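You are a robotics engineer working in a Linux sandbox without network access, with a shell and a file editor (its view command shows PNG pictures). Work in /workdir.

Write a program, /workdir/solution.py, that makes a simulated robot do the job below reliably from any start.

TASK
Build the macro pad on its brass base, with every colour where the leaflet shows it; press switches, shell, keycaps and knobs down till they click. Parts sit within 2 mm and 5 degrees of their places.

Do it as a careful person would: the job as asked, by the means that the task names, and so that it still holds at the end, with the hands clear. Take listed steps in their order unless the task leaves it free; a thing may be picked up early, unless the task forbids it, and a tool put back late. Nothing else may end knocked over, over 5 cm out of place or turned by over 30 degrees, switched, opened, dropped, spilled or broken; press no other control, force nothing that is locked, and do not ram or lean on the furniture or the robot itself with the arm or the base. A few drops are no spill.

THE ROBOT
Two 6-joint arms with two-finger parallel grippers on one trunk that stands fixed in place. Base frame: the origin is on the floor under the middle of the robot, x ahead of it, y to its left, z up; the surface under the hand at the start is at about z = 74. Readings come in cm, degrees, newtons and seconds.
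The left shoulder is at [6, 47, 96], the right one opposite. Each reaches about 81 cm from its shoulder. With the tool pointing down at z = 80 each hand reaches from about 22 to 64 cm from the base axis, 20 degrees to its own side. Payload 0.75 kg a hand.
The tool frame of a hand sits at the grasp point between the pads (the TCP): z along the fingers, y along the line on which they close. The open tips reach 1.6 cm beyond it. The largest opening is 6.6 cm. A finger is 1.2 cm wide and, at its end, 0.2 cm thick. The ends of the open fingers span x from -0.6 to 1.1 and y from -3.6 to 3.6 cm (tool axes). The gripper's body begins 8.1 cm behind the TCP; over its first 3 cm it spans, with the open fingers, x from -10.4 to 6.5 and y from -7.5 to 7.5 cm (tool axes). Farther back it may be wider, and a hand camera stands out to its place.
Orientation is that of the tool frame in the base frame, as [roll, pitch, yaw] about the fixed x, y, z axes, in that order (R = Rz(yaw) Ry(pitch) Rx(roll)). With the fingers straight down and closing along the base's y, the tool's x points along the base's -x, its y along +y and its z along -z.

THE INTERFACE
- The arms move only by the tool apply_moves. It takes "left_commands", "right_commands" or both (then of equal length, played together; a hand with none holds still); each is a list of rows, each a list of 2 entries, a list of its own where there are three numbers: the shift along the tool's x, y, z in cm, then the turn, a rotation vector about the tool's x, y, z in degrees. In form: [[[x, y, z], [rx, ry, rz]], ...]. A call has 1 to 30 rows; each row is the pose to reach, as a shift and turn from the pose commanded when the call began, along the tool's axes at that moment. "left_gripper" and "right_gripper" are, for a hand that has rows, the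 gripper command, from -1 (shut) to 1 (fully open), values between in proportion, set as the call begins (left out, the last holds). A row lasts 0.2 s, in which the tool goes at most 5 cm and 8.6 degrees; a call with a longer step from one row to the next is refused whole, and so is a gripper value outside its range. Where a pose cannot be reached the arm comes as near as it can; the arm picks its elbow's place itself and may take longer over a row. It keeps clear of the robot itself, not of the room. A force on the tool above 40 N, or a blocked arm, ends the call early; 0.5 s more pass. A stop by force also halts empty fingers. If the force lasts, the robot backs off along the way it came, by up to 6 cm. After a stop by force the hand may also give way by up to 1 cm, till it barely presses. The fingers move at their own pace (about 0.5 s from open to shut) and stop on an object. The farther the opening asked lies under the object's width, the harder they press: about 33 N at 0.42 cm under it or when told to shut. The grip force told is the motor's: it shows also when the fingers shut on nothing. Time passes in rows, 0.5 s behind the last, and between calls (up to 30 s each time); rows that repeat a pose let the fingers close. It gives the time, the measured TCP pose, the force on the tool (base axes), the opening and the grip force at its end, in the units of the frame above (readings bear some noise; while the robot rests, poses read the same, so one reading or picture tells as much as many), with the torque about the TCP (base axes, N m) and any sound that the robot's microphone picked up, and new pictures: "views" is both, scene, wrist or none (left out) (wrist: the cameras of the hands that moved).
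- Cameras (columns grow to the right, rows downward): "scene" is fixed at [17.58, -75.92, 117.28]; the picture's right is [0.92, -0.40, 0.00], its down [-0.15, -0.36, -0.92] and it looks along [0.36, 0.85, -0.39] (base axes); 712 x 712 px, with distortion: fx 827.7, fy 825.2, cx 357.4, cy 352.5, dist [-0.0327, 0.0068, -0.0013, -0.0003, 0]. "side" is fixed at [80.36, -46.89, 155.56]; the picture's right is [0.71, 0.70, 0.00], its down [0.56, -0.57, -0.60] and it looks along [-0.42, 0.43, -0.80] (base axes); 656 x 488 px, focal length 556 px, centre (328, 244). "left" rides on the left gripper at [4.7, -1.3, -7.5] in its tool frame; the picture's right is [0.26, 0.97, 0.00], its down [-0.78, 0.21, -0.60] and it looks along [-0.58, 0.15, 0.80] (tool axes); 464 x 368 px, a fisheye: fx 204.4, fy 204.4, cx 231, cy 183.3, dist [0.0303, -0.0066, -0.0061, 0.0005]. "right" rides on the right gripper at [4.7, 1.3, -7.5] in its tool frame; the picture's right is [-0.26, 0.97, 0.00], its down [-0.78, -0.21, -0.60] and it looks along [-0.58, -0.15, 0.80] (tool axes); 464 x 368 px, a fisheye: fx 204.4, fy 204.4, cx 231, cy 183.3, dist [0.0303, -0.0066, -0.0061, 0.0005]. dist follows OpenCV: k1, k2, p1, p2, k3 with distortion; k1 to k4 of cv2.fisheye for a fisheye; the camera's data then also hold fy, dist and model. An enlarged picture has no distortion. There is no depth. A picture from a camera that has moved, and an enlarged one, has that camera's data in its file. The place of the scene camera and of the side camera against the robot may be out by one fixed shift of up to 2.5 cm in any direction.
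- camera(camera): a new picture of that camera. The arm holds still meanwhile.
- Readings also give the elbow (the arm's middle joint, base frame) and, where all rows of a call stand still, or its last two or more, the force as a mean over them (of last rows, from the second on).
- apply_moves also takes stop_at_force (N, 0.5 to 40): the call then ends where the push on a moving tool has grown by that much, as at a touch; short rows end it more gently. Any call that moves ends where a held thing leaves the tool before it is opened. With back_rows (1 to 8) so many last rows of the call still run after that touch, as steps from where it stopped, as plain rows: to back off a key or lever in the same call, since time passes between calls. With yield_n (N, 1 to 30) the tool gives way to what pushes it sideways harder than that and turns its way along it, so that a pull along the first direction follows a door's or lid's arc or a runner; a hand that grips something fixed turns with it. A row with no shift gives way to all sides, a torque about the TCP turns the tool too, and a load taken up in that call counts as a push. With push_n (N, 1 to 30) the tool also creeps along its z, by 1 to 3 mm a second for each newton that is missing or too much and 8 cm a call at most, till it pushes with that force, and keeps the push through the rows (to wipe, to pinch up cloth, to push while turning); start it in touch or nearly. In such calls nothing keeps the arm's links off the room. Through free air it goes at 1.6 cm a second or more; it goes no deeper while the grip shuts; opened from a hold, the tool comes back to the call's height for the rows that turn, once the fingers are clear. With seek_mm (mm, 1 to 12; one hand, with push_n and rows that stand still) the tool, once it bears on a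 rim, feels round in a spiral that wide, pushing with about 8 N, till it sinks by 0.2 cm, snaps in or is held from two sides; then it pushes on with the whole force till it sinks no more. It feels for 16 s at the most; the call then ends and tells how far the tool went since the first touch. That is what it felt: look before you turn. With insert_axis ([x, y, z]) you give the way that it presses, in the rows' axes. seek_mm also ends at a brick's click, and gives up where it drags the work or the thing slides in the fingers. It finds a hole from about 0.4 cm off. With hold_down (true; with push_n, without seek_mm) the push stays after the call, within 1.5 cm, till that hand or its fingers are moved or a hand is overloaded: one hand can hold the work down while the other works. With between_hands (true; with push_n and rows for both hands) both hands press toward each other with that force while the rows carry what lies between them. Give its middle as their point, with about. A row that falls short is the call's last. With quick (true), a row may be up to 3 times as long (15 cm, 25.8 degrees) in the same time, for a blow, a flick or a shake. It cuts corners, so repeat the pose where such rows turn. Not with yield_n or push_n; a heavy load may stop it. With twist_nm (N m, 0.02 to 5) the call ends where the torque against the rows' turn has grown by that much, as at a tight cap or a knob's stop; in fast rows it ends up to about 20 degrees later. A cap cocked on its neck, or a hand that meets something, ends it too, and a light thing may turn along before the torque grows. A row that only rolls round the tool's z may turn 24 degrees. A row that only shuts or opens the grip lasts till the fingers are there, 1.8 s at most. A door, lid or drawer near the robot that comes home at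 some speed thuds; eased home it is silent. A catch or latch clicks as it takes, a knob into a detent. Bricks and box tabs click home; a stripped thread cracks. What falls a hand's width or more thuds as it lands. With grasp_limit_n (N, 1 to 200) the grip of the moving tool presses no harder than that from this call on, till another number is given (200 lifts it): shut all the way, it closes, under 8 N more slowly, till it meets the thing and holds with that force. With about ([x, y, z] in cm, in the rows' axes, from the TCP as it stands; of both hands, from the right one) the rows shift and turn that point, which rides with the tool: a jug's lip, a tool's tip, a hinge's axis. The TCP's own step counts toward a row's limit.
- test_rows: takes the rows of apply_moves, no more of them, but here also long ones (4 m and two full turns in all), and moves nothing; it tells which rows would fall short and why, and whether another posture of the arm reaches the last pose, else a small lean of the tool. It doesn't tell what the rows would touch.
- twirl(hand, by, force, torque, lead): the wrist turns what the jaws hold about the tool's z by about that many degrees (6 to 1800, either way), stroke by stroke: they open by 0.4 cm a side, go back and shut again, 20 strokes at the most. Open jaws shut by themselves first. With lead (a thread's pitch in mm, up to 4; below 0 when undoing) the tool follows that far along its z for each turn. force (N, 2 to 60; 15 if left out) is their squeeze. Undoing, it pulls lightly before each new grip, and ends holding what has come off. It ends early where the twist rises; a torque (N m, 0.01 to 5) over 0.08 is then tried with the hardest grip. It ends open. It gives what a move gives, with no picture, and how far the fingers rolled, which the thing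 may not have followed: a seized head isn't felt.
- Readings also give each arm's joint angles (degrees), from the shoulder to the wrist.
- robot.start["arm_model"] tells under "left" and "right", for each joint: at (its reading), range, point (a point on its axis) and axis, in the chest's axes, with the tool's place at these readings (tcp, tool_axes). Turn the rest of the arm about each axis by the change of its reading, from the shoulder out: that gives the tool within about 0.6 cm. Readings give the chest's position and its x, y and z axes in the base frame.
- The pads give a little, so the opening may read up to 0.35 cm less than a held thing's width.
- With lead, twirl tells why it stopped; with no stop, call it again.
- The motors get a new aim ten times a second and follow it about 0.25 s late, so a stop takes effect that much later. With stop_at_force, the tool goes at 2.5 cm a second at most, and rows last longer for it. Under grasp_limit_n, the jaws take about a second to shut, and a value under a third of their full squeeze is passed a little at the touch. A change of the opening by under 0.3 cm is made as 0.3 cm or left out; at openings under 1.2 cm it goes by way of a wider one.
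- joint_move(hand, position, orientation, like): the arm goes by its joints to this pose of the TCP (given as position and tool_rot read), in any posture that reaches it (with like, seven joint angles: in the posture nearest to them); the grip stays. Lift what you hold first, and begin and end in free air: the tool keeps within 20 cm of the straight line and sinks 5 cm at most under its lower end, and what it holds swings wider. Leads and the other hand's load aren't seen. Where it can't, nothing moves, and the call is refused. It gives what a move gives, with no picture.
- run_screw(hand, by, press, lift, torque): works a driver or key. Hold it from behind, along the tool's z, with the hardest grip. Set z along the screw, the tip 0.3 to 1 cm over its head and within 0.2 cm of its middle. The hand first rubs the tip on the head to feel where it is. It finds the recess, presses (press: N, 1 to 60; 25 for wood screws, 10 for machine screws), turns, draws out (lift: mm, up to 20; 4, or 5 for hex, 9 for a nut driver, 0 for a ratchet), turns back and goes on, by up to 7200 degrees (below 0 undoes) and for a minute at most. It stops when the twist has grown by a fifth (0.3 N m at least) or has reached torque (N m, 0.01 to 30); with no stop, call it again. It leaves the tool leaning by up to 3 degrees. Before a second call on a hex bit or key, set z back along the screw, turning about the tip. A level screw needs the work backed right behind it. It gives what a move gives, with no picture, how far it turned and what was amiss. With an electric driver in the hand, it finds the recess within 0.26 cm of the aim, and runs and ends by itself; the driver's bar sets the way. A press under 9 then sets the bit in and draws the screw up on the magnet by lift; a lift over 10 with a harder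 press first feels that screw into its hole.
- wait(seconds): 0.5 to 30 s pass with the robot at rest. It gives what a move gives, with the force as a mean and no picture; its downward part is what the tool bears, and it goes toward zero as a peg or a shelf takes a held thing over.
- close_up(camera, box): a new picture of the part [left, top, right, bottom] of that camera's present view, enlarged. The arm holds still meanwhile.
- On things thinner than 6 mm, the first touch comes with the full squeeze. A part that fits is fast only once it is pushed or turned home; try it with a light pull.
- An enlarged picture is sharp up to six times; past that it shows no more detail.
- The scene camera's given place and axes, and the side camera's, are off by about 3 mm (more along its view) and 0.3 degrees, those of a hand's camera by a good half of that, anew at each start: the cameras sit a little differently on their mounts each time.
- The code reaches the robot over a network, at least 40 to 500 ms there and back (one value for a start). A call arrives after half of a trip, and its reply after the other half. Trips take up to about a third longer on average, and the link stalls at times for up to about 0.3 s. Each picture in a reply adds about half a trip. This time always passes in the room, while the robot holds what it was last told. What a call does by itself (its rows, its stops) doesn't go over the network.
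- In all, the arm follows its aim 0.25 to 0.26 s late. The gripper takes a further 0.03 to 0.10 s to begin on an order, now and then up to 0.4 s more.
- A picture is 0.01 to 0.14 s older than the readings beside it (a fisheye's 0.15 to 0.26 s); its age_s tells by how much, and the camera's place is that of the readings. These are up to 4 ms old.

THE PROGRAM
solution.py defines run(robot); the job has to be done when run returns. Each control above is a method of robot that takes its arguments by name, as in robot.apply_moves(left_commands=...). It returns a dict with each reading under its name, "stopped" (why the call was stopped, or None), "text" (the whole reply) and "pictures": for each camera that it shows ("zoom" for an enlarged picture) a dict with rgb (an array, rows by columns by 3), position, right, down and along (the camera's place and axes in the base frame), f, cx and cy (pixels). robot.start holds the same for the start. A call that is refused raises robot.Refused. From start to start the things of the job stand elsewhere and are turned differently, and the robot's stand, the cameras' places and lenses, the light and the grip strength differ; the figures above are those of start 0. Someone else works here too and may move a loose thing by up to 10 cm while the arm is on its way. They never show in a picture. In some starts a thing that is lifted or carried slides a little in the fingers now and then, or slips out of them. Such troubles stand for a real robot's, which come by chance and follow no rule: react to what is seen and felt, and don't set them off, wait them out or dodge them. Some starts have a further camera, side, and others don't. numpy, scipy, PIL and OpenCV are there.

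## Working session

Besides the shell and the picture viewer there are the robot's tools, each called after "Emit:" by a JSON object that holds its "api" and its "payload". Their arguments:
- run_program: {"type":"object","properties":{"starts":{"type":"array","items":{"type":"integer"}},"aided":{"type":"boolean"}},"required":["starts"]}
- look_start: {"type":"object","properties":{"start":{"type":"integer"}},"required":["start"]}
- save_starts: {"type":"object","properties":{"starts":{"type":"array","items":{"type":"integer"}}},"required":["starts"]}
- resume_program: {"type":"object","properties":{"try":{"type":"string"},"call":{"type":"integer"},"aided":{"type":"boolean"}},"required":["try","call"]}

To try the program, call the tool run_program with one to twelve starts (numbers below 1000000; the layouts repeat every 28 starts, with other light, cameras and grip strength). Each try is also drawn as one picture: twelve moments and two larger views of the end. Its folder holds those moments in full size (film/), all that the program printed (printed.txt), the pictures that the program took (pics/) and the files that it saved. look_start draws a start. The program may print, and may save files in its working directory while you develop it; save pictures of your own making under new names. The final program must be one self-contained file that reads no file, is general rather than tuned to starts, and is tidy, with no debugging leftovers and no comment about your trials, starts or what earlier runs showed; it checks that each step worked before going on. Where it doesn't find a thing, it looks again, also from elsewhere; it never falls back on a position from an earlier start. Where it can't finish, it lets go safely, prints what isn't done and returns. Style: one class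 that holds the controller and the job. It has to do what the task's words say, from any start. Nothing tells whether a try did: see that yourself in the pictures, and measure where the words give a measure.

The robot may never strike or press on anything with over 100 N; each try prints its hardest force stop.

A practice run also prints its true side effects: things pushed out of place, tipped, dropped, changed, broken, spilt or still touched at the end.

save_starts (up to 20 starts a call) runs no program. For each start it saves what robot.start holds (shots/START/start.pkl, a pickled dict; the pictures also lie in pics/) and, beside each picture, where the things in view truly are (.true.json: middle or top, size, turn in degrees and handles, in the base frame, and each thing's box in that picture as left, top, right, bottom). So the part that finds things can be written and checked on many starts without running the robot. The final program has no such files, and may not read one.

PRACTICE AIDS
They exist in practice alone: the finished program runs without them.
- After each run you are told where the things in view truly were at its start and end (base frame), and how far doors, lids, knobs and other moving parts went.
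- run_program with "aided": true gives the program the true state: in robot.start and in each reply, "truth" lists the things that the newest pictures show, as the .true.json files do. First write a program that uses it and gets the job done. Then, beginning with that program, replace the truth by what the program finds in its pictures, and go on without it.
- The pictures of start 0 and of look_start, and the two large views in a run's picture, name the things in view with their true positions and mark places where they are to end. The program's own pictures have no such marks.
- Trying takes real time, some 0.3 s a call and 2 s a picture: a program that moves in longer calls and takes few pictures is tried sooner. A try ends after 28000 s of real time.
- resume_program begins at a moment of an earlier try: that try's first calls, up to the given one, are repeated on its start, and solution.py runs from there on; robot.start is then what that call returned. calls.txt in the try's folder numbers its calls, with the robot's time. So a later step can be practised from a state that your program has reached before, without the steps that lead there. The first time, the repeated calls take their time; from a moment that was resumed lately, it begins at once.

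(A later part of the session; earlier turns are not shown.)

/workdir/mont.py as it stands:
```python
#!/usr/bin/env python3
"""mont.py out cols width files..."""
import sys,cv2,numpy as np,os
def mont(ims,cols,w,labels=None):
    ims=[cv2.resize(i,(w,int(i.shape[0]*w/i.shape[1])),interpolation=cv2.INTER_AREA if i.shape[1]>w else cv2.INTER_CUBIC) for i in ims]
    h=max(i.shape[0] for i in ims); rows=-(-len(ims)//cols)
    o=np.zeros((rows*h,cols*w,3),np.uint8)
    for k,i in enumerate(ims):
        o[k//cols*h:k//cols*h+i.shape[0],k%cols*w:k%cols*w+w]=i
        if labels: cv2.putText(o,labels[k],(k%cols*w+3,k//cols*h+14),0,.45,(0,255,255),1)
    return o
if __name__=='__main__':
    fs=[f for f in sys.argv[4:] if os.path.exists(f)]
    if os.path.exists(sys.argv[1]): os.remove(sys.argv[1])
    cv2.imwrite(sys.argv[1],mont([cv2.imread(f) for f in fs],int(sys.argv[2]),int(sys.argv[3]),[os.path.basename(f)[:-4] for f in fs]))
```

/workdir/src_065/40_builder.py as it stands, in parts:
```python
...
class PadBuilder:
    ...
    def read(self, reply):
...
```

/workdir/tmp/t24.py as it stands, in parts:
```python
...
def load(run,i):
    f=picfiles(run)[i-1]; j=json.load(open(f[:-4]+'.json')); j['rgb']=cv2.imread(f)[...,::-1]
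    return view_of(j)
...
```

Emit:
{"api": "run_program", "payload": {"starts": [321,322,323,324,325,326,327,328,329,330,331,332]}}

```text
start 321: the program ran to its end; ended at 1751 s after 1144 calls; force stops 0; side effects: none; picture: runs/065_start321/film.png
truly, at the start (base frame, cm): green pad board middle [55.0, 21.5, 76.4], turned -90.0 degrees; silver pad plate middle [63.1, 21.5, 75.4], turned -90.0 degrees; cream pad shell middle [46.9, 21.5, 76.0], turned -90.0 degrees; teal pad switch middle [56.5, -35.7, 75.8], turned -90.0 degrees; orange pad switch middle [56.5, -23.1, 75.8], turned -90.0 degrees; purple pad switch middle [56.5, -39.9, 75.8], turned -90.0 degrees; pink pad switch middle [56.5, -27.3, 75.8], turned -90.0 degrees; white pad switch middle [56.5, -31.5, 75.8], turned -90.0 degrees; red pad keycap middle [51.5, -27.1, 75.0], turned -90.0 degrees; yellow pad keycap middle [51.5, -40.3, 75.0], turned -90.0 degrees; green pad keycap middle [51.5, -31.5, 75.0], turned -90.0 degrees; blue pad keycap middle [51.5, -22.7, 75.0], turned -90.0 degrees; grey pad keycap middle [51.5, -35.9, 75.0], turned -90.0 degrees; gold pad knob middle [46.5, -35.0, 75.1], turned -90.0 degrees; silver pad knob middle [46.5, -28.0, 75.1], turned -90.0 degrees; brass pad base middle [49.0, -5.0, 75.1], turned -90.0 degrees
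truly, at the end (base frame, cm): green pad board middle [48.3, -4.6, 76.7], turned -88.0 degrees; silver pad plate middle [48.3, -4.6, 76.0], turned -88.0 degrees; cream pad shell middle [48.3, -4.6, 75.9], turned -88.0 degrees; teal pad switch middle [48.1, 1.8, 76.3], turned -88.0 degrees; orange pad switch middle [48.1, -0.1, 76.3], turned -88.0 degrees; purple pad switch middle [48.2, -2.0, 76.3], turned -88.0 degrees; pink pad switch middle [48.3, -3.9, 76.3], turned -88.0 degrees; white pad switch middle [48.3, -5.8, 76.3], turned -88.0 degrees; red pad keycap middle [48.1, 1.8, 77.3], turned -89.0 degrees; yellow pad keycap middle [48.1, -0.1, 77.3], turned -88.0 degrees; green pad keycap middle [48.2, -2.0, 77.3], turned -89.0 degrees; blue pad keycap middle [48.3, -3.9, 77.3], turned -88.0 degrees; grey pad keycap middle [48.3, -5.8, 77.3], turned -89.0 degrees; gold pad knob middle [48.4, -8.5, 77.6], turned -90.0 degrees; silver pad knob middle [48.5, -11.3, 77.6], turned -90.0 degrees; black key parts tray middle [51.2, -31.5, 74.7], turned -90.0 degrees
The macro pad is built.

start 322: the program ran to its end; ended at 2026 s after 1280 calls; force stops 0; side effects: none; picture: runs/065_start322/film.png
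truly, at the start (base frame, cm): green pad board middle [60.0, 26.5, 76.4], turned -90.0 degrees; silver pad plate middle [68.1, 26.5, 75.4], turned -90.0 degrees; cream pad shell middle [51.9, 26.5, 76.0], turned -90.0 degrees; teal pad switch middle [60.3, -32.1, 75.8], turned -92.0 degrees; orange pad switch middle [60.6, -19.5, 75.8], turned -92.0 degrees; purple pad switch middle [60.1, -36.3, 75.8], turned -92.0 degrees; pink pad switch middle [60.5, -23.7, 75.8], turned -92.0 degrees; white pad switch middle [60.4, -27.9, 75.8], turned -92.0 degrees; red pad keycap middle [55.5, -23.4, 75.0], turned -92.0 degrees; yellow pad keycap middle [55.1, -36.6, 75.0], turned -92.0 degrees; green pad keycap middle [55.4, -27.8, 75.0], turned -92.0 degrees; blue pad keycap middle [55.6, -19.0, 75.0], turned -92.0 degrees; grey pad keycap middle [55.2, -32.2, 75.0], turned -92.0 degrees; gold pad knob middle [50.3, -31.1, 75.1], turned -92.0 degrees; silver pad knob middle [50.5, -24.1, 75.1], turned -92.0 degrees; black key parts tray middle [55.4, -27.8, 74.7], turned -92.0 degrees
truly, at the end (base frame, cm): green pad board middle [53.1, -0.6, 76.7], turned -96.0 degrees; silver pad plate middle [53.1, -0.6, 76.0], turned -96.0 degrees; cream pad shell middle [53.1, -0.6, 75.9], turned -96.0 degrees; teal pad switch middle [53.7, 5.8, 76.3], turned -96.0 degrees; orange pad switch middle [53.5, 3.9, 76.3], turned -6.0 degrees; purple pad switch middle [53.4, 2.0, 76.3], turned -96.0 degrees; pink pad switch middle [53.2, 0.1, 76.3], turned -96.0 degrees; white pad switch middle [53.0, -1.8, 76.3], turned -96.0 degrees; red pad keycap middle [53.7, 5.8, 77.3], turned -96.0 degrees; yellow pad keycap middle [53.5, 3.9, 77.3], turned -96.0 degrees; green pad keycap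 middle [53.4, 2.0, 77.3], turned -96.0 degrees; blue pad keycap middle [53.2, 0.1, 77.3], turned -96.0 degrees; grey pad keycap middle [53.0, -1.8, 77.3], turned -96.0 degrees; gold pad knob middle [52.7, -4.5, 77.6], turned -96.0 degrees; silver pad knob middle [52.4, -7.3, 77.6], turned -110.0 degrees; black key parts tray middle [55.4, -28.0, 74.7], turned -90.0 degrees
Try 1: stopped in row 12 (right hand): the held thing left the tool; the commanded pose is now the measured one.
The macro pad is built.

start 323: the program ran to its end; ended at 1748 s after 974 calls; force stops 0; side effects: none; picture: runs/065_start323/film.png
truly, at the start (base frame, cm): green pad board middle [55.0, 36.5, 76.4], turned -90.0 degrees; silver pad plate middle [63.1, 36.5, 75.4], turned -90.0 degrees; cream pad shell middle [46.9, 36.5, 76.0], turned -90.0 degrees; teal pad switch middle [56.5, -20.7, 75.8], turned -90.0 degrees; orange pad switch middle [56.5, -8.1, 75.8], turned -90.0 degrees; purple pad switch middle [56.5, -24.9, 75.8], turned -90.0 degrees; pink pad switch middle [56.5, -12.3, 75.8], turned -90.0 degrees; white pad switch middle [56.5, -16.5, 75.8], turned -90.0 degrees; red pad keycap middle [51.5, -12.1, 75.0], turned -90.0 degrees; yellow pad keycap middle [51.5, -25.3, 75.0], turned -90.0 degrees; green pad keycap middle [51.5, -16.5, 75.0], turned -90.0 degrees; blue pad keycap middle [51.5, -7.7, 75.0], turned -90.0 degrees; grey pad keycap middle [51.5, -20.9, 75.0], turned -90.0 degrees; gold pad knob middle [46.5, -20.0, 75.1], turned -90.0 degrees; silver pad knob middle [46.5, -13.0, 75.1], turned -90.0 degrees; black key parts tray middle [51.5, -16.5, 74.7], turned -90.0 degrees
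truly, at the end (base frame, cm): green pad board middle [48.7, 9.8, 76.7], turned -93.0 degrees; silver pad plate middle [48.7, 9.8, 76.0], turned -93.0 degrees; cream pad shell middle [48.7, 9.8, 75.9], turned -94.0 degrees; teal pad switch middle [49.1, 16.2, 76.3], turned -93.0 degrees; orange pad switch middle [48.9, 14.2, 76.3], turned -93.0 degrees; purple pad switch middle [48.8, 12.3, 76.3], turned -93.0 degrees; pink pad switch middle [48.7, 10.4, 76.3], turned -93.0 degrees; white pad switch middle [48.6, 8.5, 76.3], turned -93.0 degrees; red pad keycap middle [49.1, 16.2, 77.3], turned -94.0 degrees; yellow pad keycap middle [48.9, 14.2, 77.3], turned -95.0 degrees; green pad keycap middle [48.8, 12.3, 77.3], turned -94.0 degrees; blue pad keycap middle [48.7, 10.4, 77.3], turned -94.0 degrees; grey pad keycap middle [48.6, 8.5, 77.3], turned -94.0 degrees; gold pad knob middle [48.5, 5.9, 77.6], turned -95.0 degrees; silver pad knob middle [48.3, 3.1, 77.6], turned -96.0 degrees; black case parts tray middle [55.0, 36.5, 74.7], turned -90.0 degrees
Try 1: the grip on the silver plate missed.
The macro pad is built.

start 324: the program ran to its end; ended at 1676 s after 1122 calls; force stops 0; side effects: none; picture: runs/065_start324/film.png
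truly, at the start (base frame, cm): green pad board middle [60.0, 31.5, 76.4], turned -90.0 degrees; silver pad plate middle [68.1, 31.5, 75.4], turned -90.0 degrees; cream pad shell middle [51.9, 31.5, 76.0], turned -90.0 degrees; teal pad switch middle [61.5, -25.7, 75.8], turned -90.0 degrees; orange pad switch middle [61.5, -13.1, 75.8], turned -90.0 degrees; purple pad switch middle [61.5, -29.9, 75.8], turned -90.0 degrees; pink pad switch middle [61.5, -17.3, 75.8], turned -90.0 degrees; white pad switch middle [61.5, -21.5, 75.8], turned -90.0 degrees; red pad keycap middle [56.5, -17.1, 75.0], turned -90.0 degrees; yellow pad keycap middle [56.5, -30.3, 75.0], turned -90.0 degrees; green pad keycap middle [56.5, -21.5, 75.0], turned -90.0 degrees; blue pad keycap middle [56.5, -12.7, 75.0], turned -90.0 degrees; grey pad keycap middle [56.5, -25.9, 75.0], turned -90.0 degrees; gold pad knob middle [51.5, -25.0, 75.1], turned -90.0 degrees; silver pad knob middle [51.5, -18.0, 75.1], turned -90.0 degrees; brass pad base middle [54.0, 5.0, 75.1], turned -90.0 degrees
truly, at the end (base frame, cm): green pad board middle [54.3, 4.7, 76.7], turned -91.0 degrees; silver pad plate middle [54.3, 4.8, 76.0], turned -91.0 degrees; cream pad shell middle [54.3, 4.7, 75.9], turned -91.0 degrees; teal pad switch middle [54.4, 11.1, 76.3], turned -91.0 degrees; orange pad switch middle [54.4, 9.2, 76.3], turned -91.0 degrees; purple pad switch middle [54.3, 7.3, 76.3], turned -91.0 degrees; pink pad switch middle [54.3, 5.4, 76.3], turned -91.0 degrees; white pad switch middle [54.3, 3.5, 76.3], turned -91.0 degrees; red pad keycap middle [54.4, 11.1, 77.3], turned -92.0 degrees; yellow pad keycap middle [54.4, 9.2, 77.3], turned -91.0 degrees; green pad keycap middle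 [54.3, 7.3, 77.3], turned -91.0 degrees; blue pad keycap middle [54.3, 5.4, 77.3], turned -91.0 degrees; grey pad keycap middle [54.3, 3.5, 77.3], turned -91.0 degrees; gold pad knob middle [54.3, 0.9, 77.6], turned -91.0 degrees; silver pad knob middle [54.2, -1.9, 77.6], turned -90.0 degrees; black key parts tray middle [56.6, -21.3, 74.7], turned -90.0 degrees
Try 1: the orange switch doesn't lie in its place.
The macro pad is built.

start 325: the program ran to its end; ended at 1581 s after 1086 calls; force stops 0; side effects: none; picture: runs/065_start325/film.png
truly, at the start (base frame, cm): green pad board middle [60.0, 31.5, 76.4], turned -90.0 degrees; silver pad plate middle [68.1, 31.5, 75.4], turned -90.0 degrees; cream pad shell middle [51.9, 31.5, 76.0], turned -90.0 degrees; teal pad switch middle [61.0, -26.1, 75.8], turned -92.0 degrees; orange pad switch middle [61.5, -13.5, 75.8], turned -92.0 degrees; purple pad switch middle [60.8, -30.3, 75.8], turned -92.0 degrees; pink pad switch middle [61.3, -17.7, 75.8], turned -92.0 degrees; white pad switch middle [61.2, -21.9, 75.8], turned -92.0 degrees; red pad keycap middle [56.3, -17.3, 75.0], turned -92.0 degrees; yellow pad keycap middle [55.8, -30.5, 75.0], turned -92.0 degrees; green pad keycap middle [56.2, -21.7, 75.0], turned -92.0 degrees; blue pad keycap middle [56.5, -12.9, 75.0], turned -92.0 degrees; grey pad keycap middle [56.0, -26.1, 75.0], turned -92.0 degrees; gold pad knob middle [51.0, -25.0, 75.1], turned -92.0 degrees; silver pad knob middle [51.3, -18.0, 75.1], turned -92.0 degrees; brass pad base middle [54.0, 5.0, 75.1], turned -90.0 degrees
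truly, at the end (base frame, cm): green pad board middle [53.7, 4.8, 76.7], turned -90.0 degrees; silver pad plate middle [53.7, 4.8, 76.0], turned -90.0 degrees; cream pad shell middle [53.7, 4.9, 75.9], turned -90.0 degrees; teal pad switch middle [53.7, 11.2, 76.3], turned -90.0 degrees; orange pad switch middle [53.7, 9.3, 76.3], turned -90.0 degrees; purple pad switch middle [53.7, 7.4, 76.3], turned -90.0 degrees; pink pad switch middle [53.7, 5.5, 76.3], turned -90.0 degrees; white pad switch middle [53.7, 3.6, 76.3], turned -90.0 degrees; red pad keycap middle [53.7, 11.2, 77.3], turned -91.0 degrees; yellow pad keycap middle [53.7, 9.3, 77.3], turned -91.0 degrees; green pad keycap middle [53.7, 7.4, 77.3], turned -91.0 degrees; blue pad keycap middle [53.7, 5.5, 77.3], turned -91.0 degrees; grey pad keycap middle [53.7, 3.6, 77.3], turned -91.0 degrees; gold pad knob middle [53.7, 0.9, 77.6], turned -92.0 degrees; silver pad knob middle [53.6, -1.9, 77.6], turned -93.0 degrees; black key parts tray middle [56.2, -22.2, 74.7], turned -88.0 degrees
The macro pad is built.

start 326: the program ran to its end; ended at 1463 s after 991 calls; force stops 0; side effects: none; picture: runs/065_start326/film.png
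truly, at the start (base frame, cm): green pad board middle [55.0, 31.5, 76.4], turned -90.0 degrees; silver pad plate middle [63.1, 31.5, 75.4], turned -90.0 degrees; cream pad shell middle [42.4, 27.8, 76.2], turned -51.0 degrees; teal pad switch middle [56.0, -27.2, 75.8], turned -90.0 degrees; orange pad switch middle [56.0, -14.6, 75.8], turned -90.0 degrees; purple pad switch middle [56.0, -31.4, 75.8], turned -90.0 degrees; pink pad switch middle [56.0, -18.8, 75.8], turned -90.0 degrees; white pad switch middle [56.0, -23.0, 75.8], turned -90.0 degrees; red pad keycap middle [51.0, -18.6, 75.0], turned -90.0 degrees; yellow pad keycap middle [51.0, -31.8, 75.0], turned -90.0 degrees; green pad keycap middle [51.0, -23.0, 75.0], turned -90.0 degrees; blue pad keycap middle [51.0, -14.2, 75.0], turned -90.0 degrees; grey pad keycap middle [51.0, -27.4, 75.0], turned -90.0 degrees; gold pad knob middle [46.0, -26.5, 75.1], turned -90.0 degrees; silver pad knob middle [46.0, -19.5, 75.1], turned -90.0 degrees; black key parts tray middle [51.0, -23.0, 74.7], turned -90.0 degrees
truly, at the end (base frame, cm): green pad board middle [48.9, 4.7, 76.7], turned -91.0 degrees; silver pad plate middle [48.9, 4.7, 76.0], turned -91.0 degrees; cream pad shell middle [48.9, 4.7, 75.9], turned -91.0 degrees; teal pad switch middle [48.9, 11.1, 76.3], turned -91.0 degrees; orange pad switch middle [48.9, 9.2, 76.3], turned -90.0 degrees; purple pad switch middle [48.9, 7.3, 76.3], turned -91.0 degrees; pink pad switch middle [48.9, 5.4, 76.3], turned -91.0 degrees; white pad switch middle [48.9, 3.5, 76.3], turned -91.0 degrees; red pad keycap middle [48.9, 11.1, 77.3], turned -92.0 degrees; yellow pad keycap middle [48.9, 9.2, 77.3], turned -92.0 degrees; green pad keycap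 middle [48.9, 7.3, 77.3], turned -92.0 degrees; blue pad keycap middle [48.9, 5.4, 77.3], turned -92.0 degrees; grey pad keycap middle [48.9, 3.5, 77.3], turned -91.0 degrees; gold pad knob middle [48.8, 0.8, 77.6], turned -91.0 degrees; silver pad knob middle [48.8, -2.0, 77.6], turned -91.0 degrees; black key parts tray middle [50.5, -23.5, 74.7], turned -91.0 degrees
Try 1: stopped in row 8 (left hand): the held thing left the tool; the commanded pose is now the measured one.
The macro pad is built.

start 327: the program ran to its end; ended at 1880 s after 1189 calls; force stops 0; side effects: none; picture: runs/065_start327/film.png
truly, at the start (base frame, cm): green pad board middle [59.5, 27.9, 76.4], turned -90.0 degrees; silver pad plate middle [67.6, 27.8, 75.4], turned -90.0 degrees; cream pad shell middle [47.9, 27.3, 76.2], turned -105.0 degrees; teal pad switch middle [61.5, -30.7, 75.8], turned -90.0 degrees; orange pad switch middle [61.5, -18.1, 75.8], turned -90.0 degrees; purple pad switch middle [61.5, -34.9, 75.8], turned -90.0 degrees; pink pad switch middle [61.5, -22.3, 75.8], turned -90.0 degrees; white pad switch middle [61.5, -26.5, 75.8], turned -90.0 degrees; red pad keycap middle [56.5, -22.1, 75.0], turned -90.0 degrees; yellow pad keycap middle [56.5, -35.3, 75.0], turned -90.0 degrees; green pad keycap middle [56.5, -26.5, 75.0], turned -90.0 degrees; blue pad keycap middle [56.5, -17.7, 75.0], turned -90.0 degrees; grey pad keycap middle [56.5, -30.9, 75.0], turned -90.0 degrees; gold pad knob middle [51.5, -30.0, 75.1], turned -90.0 degrees; silver pad knob middle [51.5, -23.0, 75.1], turned -90.0 degrees; black key parts tray middle [56.5, -26.5, 74.7], turned -90.0 degrees
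truly, at the end (base frame, cm): green pad board middle [53.5, -0.6, 76.7], turned -95.0 degrees; silver pad plate middle [53.5, -0.6, 76.0], turned -95.0 degrees; cream pad shell middle [53.6, -0.7, 75.9], turned -95.0 degrees; teal pad switch middle [54.1, 5.7, 76.3], turned -95.0 degrees; orange pad switch middle [53.9, 3.9, 76.3], turned -95.0 degrees; purple pad switch middle [53.7, 2.0, 76.3], turned -95.0 degrees; pink pad switch middle [53.6, 0.1, 76.3], turned -95.0 degrees; white pad switch middle [53.4, -1.8, 76.3], turned -95.0 degrees; red pad keycap middle [54.1, 5.7, 77.3], turned -96.0 degrees; yellow pad keycap middle [53.9, 3.9, 77.3], turned -95.0 degrees; green pad keycap middle [53.7, 2.0, 77.3], turned -95.0 degrees; blue pad keycap middle [53.6, 0.1, 77.3], turned -95.0 degrees; grey pad keycap middle [53.4, -1.8, 77.3], turned -95.0 degrees; gold pad knob middle [53.2, -4.5, 77.6], turned -94.0 degrees; silver pad knob middle [52.9, -7.3, 77.6], turned -94.0 degrees; black key parts tray middle [56.2, -26.3, 74.7], turned -93.0 degrees
Try 1: stopped in row 3 (left hand): the held thing left the tool; the commanded pose is now the measured one.
Try 2: stopped in row 6 (left hand): the held thing left the tool; the commanded pose is now the measured one.
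Try 3: stopped in row 7 (left hand): the held thing left the tool; the commanded pose is now the measured one.
Try 1: the orange switch doesn't slide into its place.
The macro pad is built.

start 328: the program ran to its end; ended at 2561 s after 1372 calls; force stops 0; side effects: none; picture: runs/065_start328/film.png
truly, at the start (base frame, cm): green pad board middle [55.0, 31.5, 76.4], turned -90.0 degrees; silver pad plate middle [63.1, 31.5, 75.4], turned -90.0 degrees; cream pad shell middle [45.8, 27.3, 76.2], turned -69.0 degrees; teal pad switch middle [56.5, -25.7, 75.8], turned -90.0 degrees; orange pad switch middle [56.5, -13.1, 75.8], turned -90.0 degrees; purple pad switch middle [56.5, -29.9, 75.8], turned -90.0 degrees; pink pad switch middle [56.5, -17.3, 75.8], turned -90.0 degrees; white pad switch middle [56.5, -21.5, 75.8], turned -90.0 degrees; red pad keycap middle [51.5, -17.1, 75.0], turned -90.0 degrees; yellow pad keycap middle [51.5, -30.3, 75.0], turned -90.0 degrees; green pad keycap middle [51.5, -21.5, 75.0], turned -90.0 degrees; blue pad keycap middle [51.5, -12.7, 75.0], turned -90.0 degrees; grey pad keycap middle [51.5, -25.9, 75.0], turned -90.0 degrees; gold pad knob middle [46.5, -25.0, 75.1], turned -90.0 degrees; silver pad knob middle [46.5, -18.0, 75.1], turned -90.0 degrees; brass pad base middle [49.0, 5.0, 75.1], turned -90.0 degrees
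truly, at the end (base frame, cm): green pad board middle [48.9, 4.5, 76.7], turned -94.0 degrees; silver pad plate middle [48.9, 4.5, 76.0], turned -94.0 degrees; cream pad shell middle [48.9, 4.5, 75.9], turned -94.0 degrees; teal pad switch middle [49.3, 10.9, 76.3], turned -94.0 degrees; orange pad switch middle [49.2, 9.0, 76.3], turned -94.0 degrees; purple pad switch middle [49.1, 7.1, 76.3], turned 176.0 degrees; pink pad switch middle [49.0, 5.1, 76.3], turned 86.0 degrees; white pad switch middle [48.8, 3.2, 76.3], turned -94.0 degrees; red pad keycap middle [49.3, 10.9, 77.3], turned -94.0 degrees; yellow pad keycap middle [49.2, 9.0, 77.3], turned -94.0 degrees; green pad keycap middle [49.1, 7.1, 77.3], turned -94.0 degrees; blue pad keycap middle [49.0, 5.1, 77.3], turned -94.0 degrees; grey pad keycap middle [48.8, 3.2, 77.3], turned -95.0 degrees; gold pad knob middle [48.7, 0.6, 77.6], turned -120.0 degrees; silver pad knob middle [48.5, -2.2, 77.6], turned -91.0 degrees; black case parts tray middle [55.1, 30.9, 74.7], turned -93.0 degrees
Try 1: stopped in row 3 (right hand): the held thing left the tool; the commanded pose is now the measured one.
Try 1: the pink switch isn't where it was.
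Try 2: the grip on the pink switch missed.
Try 1: the white switch isn't where it was.
Try 2: the fingers don't get round the white switch.
Try 3: the fingers don't get round the white switch.
Try 4: the white switch doesn't sit in the fingers as it should.
Try 1: the gold knob isn't where it was.
The macro pad is built.

start 329: the program ran to its end; ended at 1802 s after 1076 calls; force stops 0; side effects: none; picture: runs/065_start329/film.png
truly, at the start (base frame, cm): green pad board middle [55.0, 26.5, 76.4], turned -90.0 degrees; silver pad plate middle [63.1, 26.5, 75.4], turned -90.0 degrees; cream pad shell middle [46.9, 26.5, 76.0], turned -90.0 degrees; teal pad switch middle [56.7, -30.6, 75.8], turned -88.0 degrees; orange pad switch middle [56.1, -18.0, 75.8], turned -88.0 degrees; purple pad switch middle [56.8, -34.8, 75.8], turned -88.0 degrees; pink pad switch middle [56.3, -22.2, 75.8], turned -88.0 degrees; white pad switch middle [56.5, -26.4, 75.8], turned -88.0 degrees; red pad keycap middle [51.3, -22.2, 75.0], turned -88.0 degrees; yellow pad keycap middle [51.9, -35.4, 75.0], turned -88.0 degrees; green pad keycap middle [51.5, -26.6, 75.0], turned -88.0 degrees; blue pad keycap middle [51.1, -17.8, 75.0], turned -88.0 degrees; grey pad keycap middle [51.7, -31.0, 75.0], turned -88.0 degrees; gold pad knob middle [46.6, -30.3, 75.1], turned -88.0 degrees; silver pad knob middle [46.3, -23.3, 75.1], turned -88.0 degrees; brass pad base middle [49.0, 0.0, 75.1], turned -90.0 degrees
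truly, at the end (base frame, cm): green pad board middle [48.8, -0.5, 76.7], turned -91.0 degrees; silver pad plate middle [48.8, -0.5, 76.0], turned -91.0 degrees; cream pad shell middle [48.8, -0.5, 75.9], turned -91.0 degrees; teal pad switch middle [48.9, 5.9, 76.3], turned -91.0 degrees; orange pad switch middle [48.9, 4.0, 76.3], turned -91.0 degrees; purple pad switch middle [48.8, 2.1, 76.3], turned -91.0 degrees; pink pad switch middle [48.8, 0.2, 76.3], turned -91.0 degrees; white pad switch middle [48.8, -1.8, 76.3], turned -91.0 degrees; red pad keycap middle [48.9, 5.9, 77.3], turned -91.0 degrees; yellow pad keycap middle [48.9, 4.0, 77.3], turned -91.0 degrees; green pad keycap middle [48.8, 2.1, 77.3], turned -91.0 degrees; blue pad keycap middle [48.8, 0.2, 77.3], turned -91.0 degrees; grey pad keycap middle [48.8, -1.8, 77.3], turned -91.0 degrees; gold pad knob middle [48.7, -4.4, 77.6], turned -91.0 degrees; silver pad knob middle [48.7, -7.2, 77.6], turned -91.0 degrees; black key parts tray middle [50.0, -27.9, 74.7], turned -87.0 degrees
The macro pad is built.

start 330: the program ran to its end; ended at 1917 s after 1125 calls; force stops 0; side effects: none; picture: runs/065_start330/film.png
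truly, at the start (base frame, cm): green pad board middle [59.7, 33.2, 76.4], turned -91.0 degrees; silver pad plate middle [67.8, 33.0, 75.4], turned -91.0 degrees; cream pad shell middle [51.6, 33.4, 76.0], turned -91.0 degrees; teal pad switch middle [60.5, -26.4, 75.8], turned -90.0 degrees; orange pad switch middle [60.5, -13.8, 75.8], turned -90.0 degrees; purple pad switch middle [60.4, -30.6, 75.8], turned -90.0 degrees; pink pad switch middle [60.5, -18.0, 75.8], turned -90.0 degrees; white pad switch middle [60.5, -22.2, 75.8], turned -90.0 degrees; red pad keycap middle [55.5, -17.8, 75.0], turned -90.0 degrees; yellow pad keycap middle [55.4, -31.0, 75.0], turned -90.0 degrees; green pad keycap middle [55.5, -22.2, 75.0], turned -90.0 degrees; blue pad keycap middle [55.5, -13.4, 75.0], turned -90.0 degrees; grey pad keycap middle [55.5, -26.6, 75.0], turned -90.0 degrees; gold pad knob middle [50.5, -25.7, 75.1], turned -90.0 degrees; silver pad knob middle [50.5, -18.7, 75.1], turned -90.0 degrees; brass pad base middle [54.0, 5.0, 75.1], turned -90.0 degrees
truly, at the end (base frame, cm): green pad board middle [54.2, 4.7, 76.7], turned -87.0 degrees; silver pad plate middle [54.2, 4.7, 76.0], turned -87.0 degrees; cream pad shell middle [54.2, 4.7, 75.9], turned -88.0 degrees; teal pad switch middle [53.9, 11.1, 76.3], turned -87.0 degrees; orange pad switch middle [54.0, 9.2, 76.3], turned -87.0 degrees; purple pad switch middle [54.1, 7.3, 76.3], turned -87.0 degrees; pink pad switch middle [54.2, 5.4, 76.3], turned -87.0 degrees; white pad switch middle [54.3, 3.5, 76.3], turned -87.0 degrees; red pad keycap middle [53.9, 11.1, 77.3], turned -88.0 degrees; yellow pad keycap middle [54.0, 9.2, 77.3], turned -88.0 degrees; green pad keycap middle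 [54.1, 7.3, 77.3], turned -88.0 degrees; blue pad keycap middle [54.2, 5.4, 77.3], turned -88.0 degrees; grey pad keycap middle [54.3, 3.5, 77.3], turned -88.0 degrees; gold pad knob middle [54.4, 0.8, 77.6], turned -87.0 degrees; silver pad knob middle [54.6, -2.0, 77.6], turned -87.0 degrees; black key parts tray middle [55.8, -21.3, 74.7], turned -94.0 degrees
The macro pad is built.

start 331: the program ran to its end; ended at 1689 s after 1003 calls; force stops 0; side effects: none; picture: runs/065_start331/film.png
truly, at the start (base frame, cm): green pad board middle [55.0, 36.5, 76.4], turned -90.0 degrees; silver pad plate middle [63.1, 36.5, 75.4], turned -90.0 degrees; cream pad shell middle [45.7, 31.2, 76.0], turned 92.0 degrees; teal pad switch middle [56.5, -20.7, 75.8], turned -90.0 degrees; orange pad switch middle [56.5, -8.1, 75.8], turned -90.0 degrees; purple pad switch middle [56.5, -24.9, 75.8], turned -90.0 degrees; pink pad switch middle [56.5, -12.3, 75.8], turned -90.0 degrees; white pad switch middle [56.5, -16.5, 75.8], turned -90.0 degrees; red pad keycap middle [51.5, -12.1, 75.0], turned -90.0 degrees; yellow pad keycap middle [51.5, -25.3, 75.0], turned -90.0 degrees; green pad keycap middle [51.5, -16.5, 75.0], turned -90.0 degrees; blue pad keycap middle [51.5, -7.7, 75.0], turned -90.0 degrees; grey pad keycap middle [51.5, -20.9, 75.0], turned -90.0 degrees; gold pad knob middle [46.5, -20.0, 75.1], turned -90.0 degrees; silver pad knob middle [46.5, -13.0, 75.1], turned -90.0 degrees; brass pad base middle [49.0, 10.0, 75.1], turned -90.0 degrees
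truly, at the end (base frame, cm): green pad board middle [48.9, 9.9, 76.7], turned -93.0 degrees; silver pad plate middle [48.9, 9.9, 76.0], turned -93.0 degrees; cream pad shell middle [48.9, 9.9, 75.9], turned -93.0 degrees; teal pad switch middle [49.2, 16.3, 76.3], turned -93.0 degrees; orange pad switch middle [49.1, 14.4, 76.3], turned -93.0 degrees; purple pad switch middle [49.0, 12.5, 76.3], turned -93.0 degrees; pink pad switch middle [48.9, 10.6, 76.3], turned -94.0 degrees; white pad switch middle [48.8, 8.7, 76.3], turned -93.0 degrees; red pad keycap middle [49.2, 16.3, 77.3], turned -93.0 degrees; yellow pad keycap middle [49.1, 14.4, 77.3], turned -93.0 degrees; green pad keycap middle [49.0, 12.5, 77.3], turned -93.0 degrees; blue pad keycap middle [48.9, 10.6, 77.3], turned -93.0 degrees; grey pad keycap middle [48.8, 8.7, 77.3], turned -93.0 degrees; gold pad knob middle [48.7, 6.0, 77.6], turned -93.0 degrees; silver pad knob middle [48.5, 3.2, 77.6], turned -93.0 degrees; black case parts tray middle [55.0, 36.5, 74.7], turned -90.0 degrees
Try 1: stopped in row 4 (left hand): the held thing left the tool; the commanded pose is now the measured one.
Try 1: stopped in row 3 (right hand): the held thing left the tool; the commanded pose is now the measured one.
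The macro pad is built.

start 332: the program ran to its end; ended at 1951 s after 1245 calls; force stops 0; side effects: none; picture: runs/065_start332/film.png
truly, at the start (base frame, cm): green pad board middle [50.4, 45.8, 76.6], turned -179.0 degrees; silver pad plate middle [63.1, 36.5, 75.4], turned -90.0 degrees; cream pad shell middle [44.5, 32.8, 76.2], turned -92.0 degrees; teal pad switch middle [55.8, -21.9, 75.8], turned -91.0 degrees; orange pad switch middle [56.1, -9.3, 75.8], turned -91.0 degrees; purple pad switch middle [55.7, -26.1, 75.8], turned -91.0 degrees; pink pad switch middle [56.0, -13.5, 75.8], turned -91.0 degrees; white pad switch middle [55.9, -17.7, 75.8], turned -91.0 degrees; red pad keycap middle [51.0, -13.2, 75.0], turned -91.0 degrees; yellow pad keycap middle [50.7, -26.4, 75.0], turned -91.0 degrees; green pad keycap middle [50.9, -17.6, 75.0], turned -91.0 degrees; blue pad keycap middle [51.1, -8.8, 75.0], turned -91.0 degrees; grey pad keycap middle [50.8, -22.0, 75.0], turned -91.0 degrees; gold pad knob middle [45.8, -20.9, 75.1], turned -91.0 degrees; silver pad knob middle [46.0, -13.9, 75.1], turned -91.0 degrees; brass pad base middle [49.0, 10.0, 75.1], turned -90.0 degrees
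truly, at the end (base frame, cm): green pad board middle [48.9, 9.6, 76.7], turned -91.0 degrees; silver pad plate middle [48.9, 9.6, 76.0], turned -91.0 degrees; cream pad shell middle [48.9, 9.7, 75.9], turned -91.0 degrees; teal pad switch middle [48.9, 16.0, 76.3], turned -91.0 degrees; orange pad switch middle [48.9, 14.1, 76.3], turned -91.0 degrees; purple pad switch middle [48.9, 12.2, 76.3], turned 179.0 degrees; pink pad switch middle [48.9, 10.3, 76.3], turned -91.0 degrees; white pad switch middle [48.9, 8.4, 76.3], turned -91.0 degrees; red pad keycap middle [48.9, 16.0, 77.3], turned -91.0 degrees; yellow pad keycap middle [48.9, 14.1, 77.3], turned -1.0 degrees; green pad keycap middle [48.9, 12.2, 77.3], turned -91.0 degrees; blue pad keycap middle [48.9, 10.3, 77.3], turned -92.0 degrees; grey pad keycap middle [48.9, 8.4, 77.3], turned -91.0 degrees; gold pad knob middle [48.8, 5.7, 77.6], turned -91.0 degrees; silver pad knob middle [48.8, 2.9, 77.6], turned -92.0 degrees; black case parts tray middle [55.1, 35.9, 74.7], turned -90.0 degrees
Try 1: stopped in row 5 (left hand): the held thing left the tool; the commanded pose is now the measured one.
Try 1: stopped in row 9 (right hand): the held thing left the tool; the commanded pose is now the measured one.
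Try 2: the purple switch isn't where it was.
Try 1: stopped in row 4 (right hand): the held thing left the tool; the commanded pose is now the measured one.
The macro pad is built.
```

```bash
cd /workdir; ls runs/065_start328 runs/065_start328/film | head -40; tail -5 runs/065_start328/calls.txt
```

```text
runs/065_start328:
calls.txt
film
film.png
pics
printed.txt
solution.py

runs/065_start328/film:
00_0s.png
01_73s.png
02_126s.png
03_250s.png
04_385s.png
05_654s.png
06_817s.png
07_1149s.png
08_1425s.png
09_1947s.png
10_2278s.png
11_2561s.png
1368 2549.5 s apply_moves
1369 2549.7 s close_up
1370 2549.9 s close_up
1371 2554.8 s apply_moves
1372 2561.1 s apply_moves
```

View /workdir/runs/065_start328/film.png

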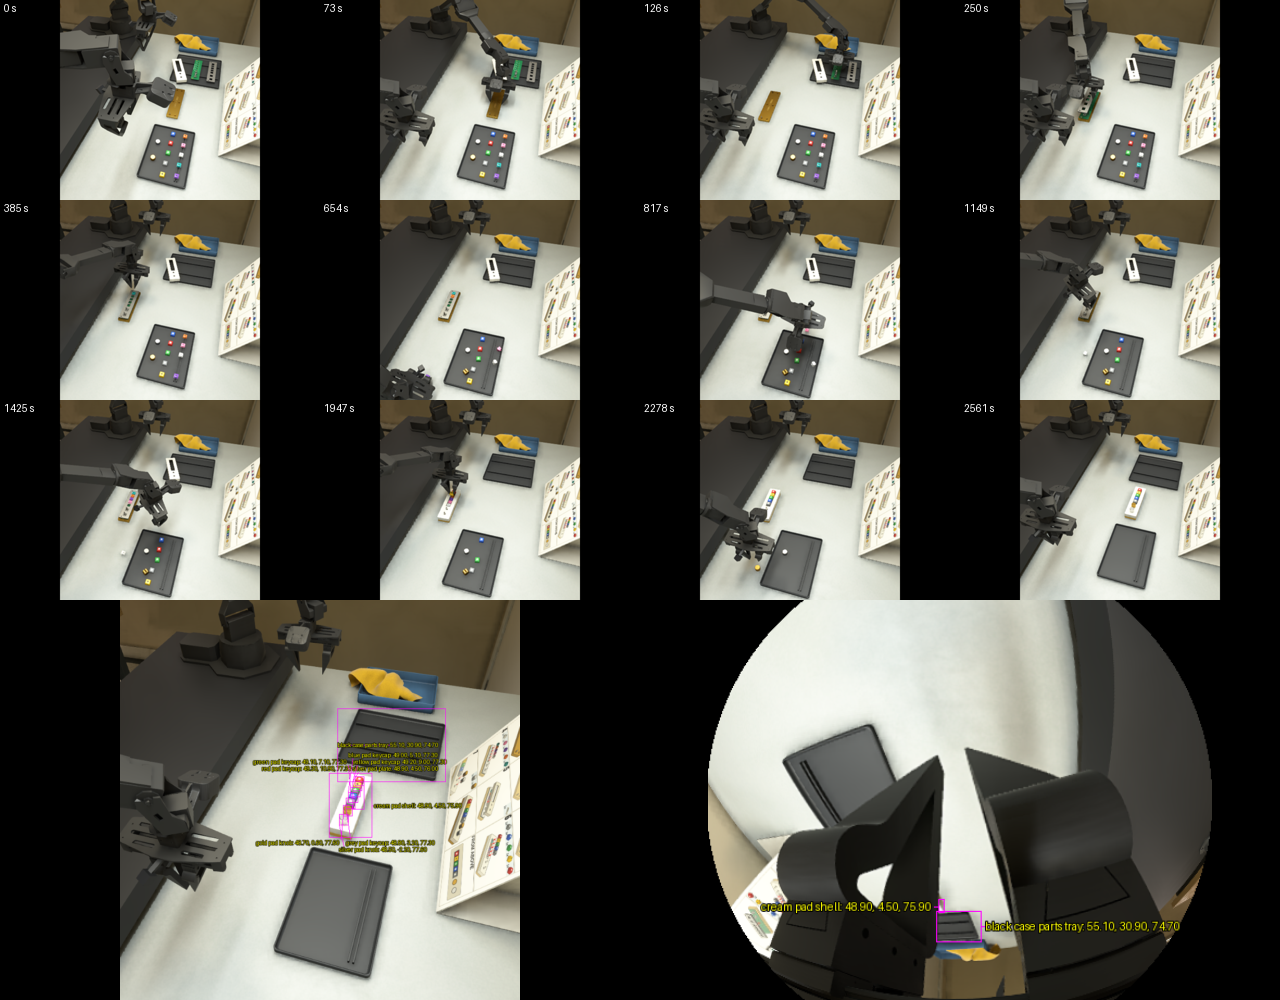

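```bash
cd /workdir && awk '$2>470 && $2<720' runs/065_start328/calls.txt | awk '{printf "%s:%s:%s ", $1,$2,substr($4,1,5)}' | cut -c1-2200; echo; ls runs/065_start328/pics | grep png | sed -n 95,135p | tr '\n' ' '; python3 -c "
import json,glob
for f in sorted(glob.glob('runs/065_start328/pics/*.json'))[100:101]: print(f,json.load(open(f)).keys())"
```

```text
326:470.2:apply 327:471.9:apply 328:473.6:apply 329:475.2:apply 330:475.4:close 331:475.8:close 332:476.1:close 333:478.0:apply 334:479.7:apply 335:481.3:apply 336:483.0:apply 337:484.6:apply 338:490.5:apply 339:490.7:close 340:491.1:close 341:491.3:close 342:493.2:apply 343:494.9:apply 344:495.1:close 345:496.5:apply 346:498.2:apply 347:500.2:apply 348:500.4:close 349:500.7:close 350:501.6:close 351:504.0:apply 352:505.7:apply 353:507.3:apply 354:509.0:apply 355:510.7:apply 356:512.3:apply 357:514.0:apply 358:515.6:apply 359:517.3:apply 360:518.6:apply 361:520.2:apply 362:522.3:apply 363:523.8:apply 364:529.1:apply 365:530.5:apply 366:530.7:close 367:533.0:apply 368:534.7:apply 369:536.4:apply 370:538.0:apply 371:538.2:close 372:540.0:apply 373:541.7:apply 374:543.3:apply 375:545.0:apply 376:546.0:apply 377:547.3:apply 378:549.0:apply 379:551.0:apply 380:551.9:joint 381:556.2:apply 382:556.3:camer 383:559.5:apply 384:559.6:camer 385:559.9:close 386:574.5:apply 387:576.0:apply 388:576.1:close 389:578.3:apply 390:580.0:apply 391:581.6:apply 392:581.8:close 393:583.9:apply 394:585.6:apply 395:587.3:apply 396:588.9:apply 397:590.6:apply 398:592.4:apply 399:595.9:apply 400:597.6:apply 401:599.2:apply 402:600.9:apply 403:602.6:apply 404:604.2:apply 405:605.9:apply 406:607.1:apply 407:608.6:apply 408:610.6:apply 409:612.4:apply 410:619.0:apply 411:620.7:apply 412:620.9:camer 413:624.4:apply 414:624.5:camer 415:624.8:close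 416:640.8:apply 417:642.5:apply 418:642.7:close 419:644.9:apply 420:646.5:apply 421:648.2:apply 422:648.4:close 423:650.2:apply 424:651.9:apply 425:653.5:apply 426:655.2:apply 427:656.8:apply 428:658.5:apply 429:660.1:apply 430:661.8:apply 431:663.2:apply 432:663.4:close 433:670.4:apply 434:673.2:apply 435:673.4:close 436:673.8:close 437:674.0:close 438:677.4:apply 439:679.1:apply 440:680.8:apply 441:682.4:apply 442:682.6:close 443:682.9:close 444:683.2:close 445:685.1:apply 446:686.7:apply 447:688.4:apply 448:690.0:apply 449:691.7:apply 450:693.3:apply 451:695.0:apply 452:696.7:apply 453:696.9:close 454:698.4:apply 455:700.0:apply 456:702.1:apply 457:702.3:close 458:702.5:close 459:703.0:close 460:705.6:apply 461:707.2:apply 462:708.9:apply 463:710.

1172_zoom.png 1176_zoom.png 117_zoom.png 1182_zoom.png 1188_zoom.png 118_zoom.png 1190_zoom.png 1191_zoom.png 1192_zoom.png 1197_zoom.png 1198_zoom.png 1199_zoom.png 119_zoom.png 1217_zoom.png 1218_zoom.png 1219_zoom.png 1223_zoom.png 1224_zoom.png 1226_zoom.png 1231_right.png 1233_right.png 1234_zoom.png 1237_zoom.png 1241_zoom.png 1265_right.png 1267_right.png 1268_zoom.png 1272_zoom.png 1277_zoom.png 1285_zoom.png 1287_zoom.png 1288_zoom.png 1289_zoom.png 128_zoom.png 1294_zoom.png 1295_zoom.png 1296_zoom.png 129_zoom.png 1313_zoom.png 1314_zoom.png 1315_zoom.png runs/065_start328/pics/1190_zoom.json dict_keys(['position', 'right', 'down', 'along', 'f', 'cx', 'cy', 'age_s'])
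```

```bash
cd /workdir && python3 - <<'EOF'
exec(open('/workdir/dev/v.py').read())
R='runs/065_start328/'
def g(n): return glob.glob(R+f'pics/{n}_*.png')[0]
fs=[g(n) for n in (366,371,382,384,412,414)]
ims=[cv2.imread(f) for f in fs]
cv2.imwrite('tmp/a.png',mont(ims,3,440,[os.path.basename(f) for f in fs]))
EOF
```

```text
Traceback (most recent call last):
  File "<stdin>", line 4, in <module>
  File "<stdin>", line 3, in g
IndexError: list index out of range
```

View /workdir/tmp/a.png

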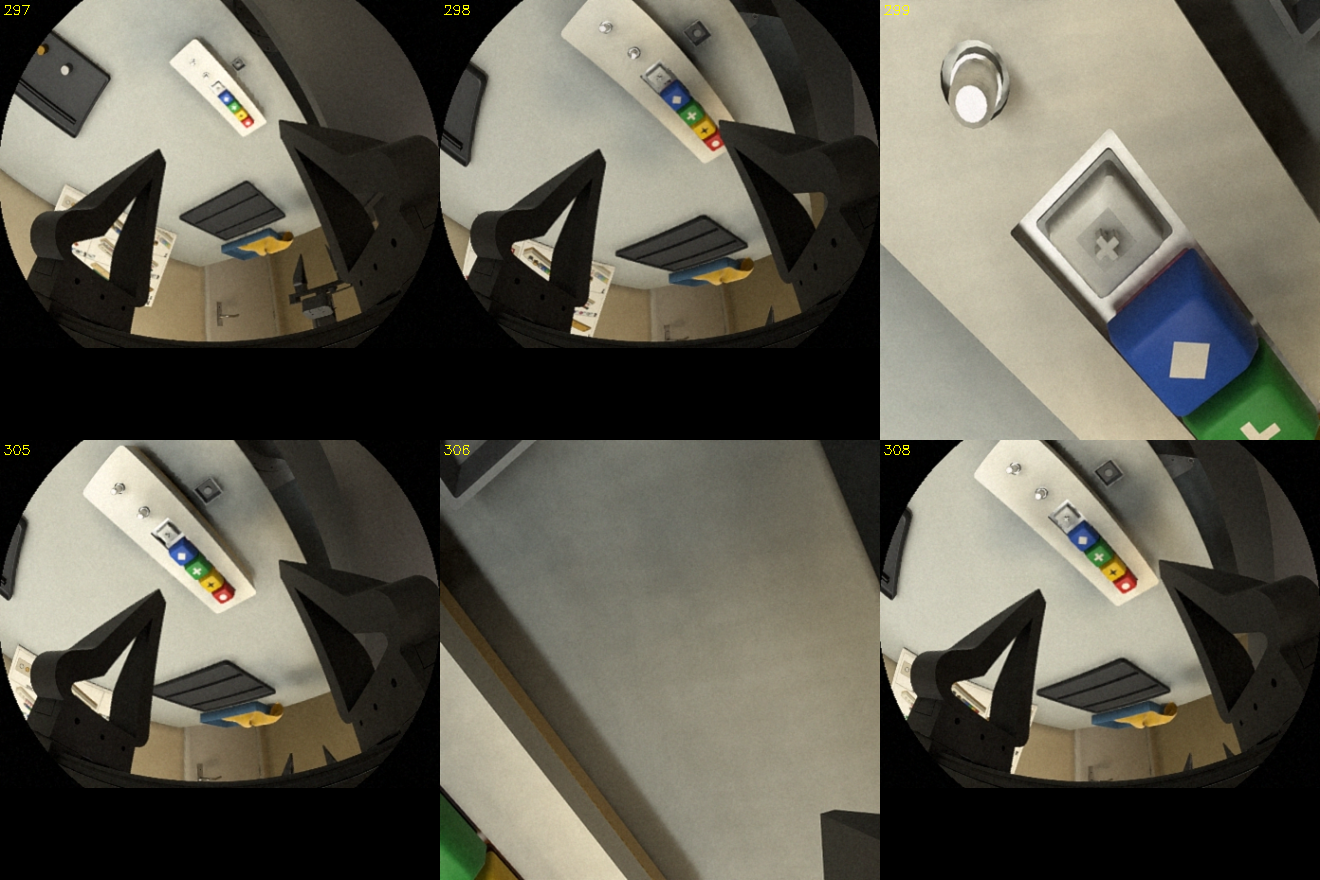

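```bash
cd /workdir && python3 - <<'EOF'
exec(open('/workdir/dev/v.py').read())
R='runs/065_start328/'
F=sorted(glob.glob(R+'pics/*.png'),key=lambda f:int(os.path.basename(f).split('_')[0]))
print([os.path.basename(f) for f in F if 360<int(os.path.basename(f).split('_')[0])<425])
fs=[f for f in F if 360<int(os.path.basename(f).split('_')[0])<425 and 'right' in f]+[R+'film/04_385s.png',R+'film/05_654s.png']
ims=[cv2.imread(f) for f in fs]
cv2.imwrite('tmp/a.png',mont(ims,3,440,[os.path.basename(f) for f in fs]))
EOF
```

```text
['363_zoom.png', '365_zoom.png', '366_zoom.png', '367_zoom.png', '373_zoom.png', '374_zoom.png', '375_zoom.png', '383_zoom.png', '384_zoom.png', '385_zoom.png', '388_zoom.png', '392_zoom.png', '393_zoom.png', '394_zoom.png', '412_zoom.png', '417_zoom.png']
```

View /workdir/tmp/a.png

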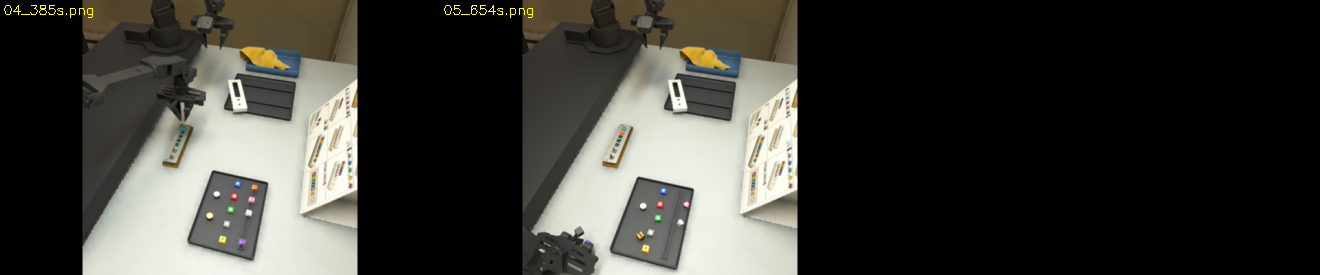

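```bash
cd /workdir && python3 - <<'EOF'
exec(open('/workdir/dev/v.py').read())
R='runs/065_start328/'
F=sorted(glob.glob(R+'pics/*.png'),key=lambda f:int(os.path.basename(f).split('_')[0]))
F=[f for f in F if not os.path.basename(f).startswith('000')]
C=[l.split() for l in open(R+'calls.txt') if 'camera' in l or 'close_up' in l]
print(len(F),len(C))
sel=[(f,c) for f,c in zip(F,C) if int(c[0]) in (366,371,382,384,412,414)]
cv2.imwrite('tmp/a.png',mont([cv2.imread(f) for f,c in sel],3,440,[c[0]+' '+c[1] for f,c in sel]))
EOF
```

```text
413 413
```

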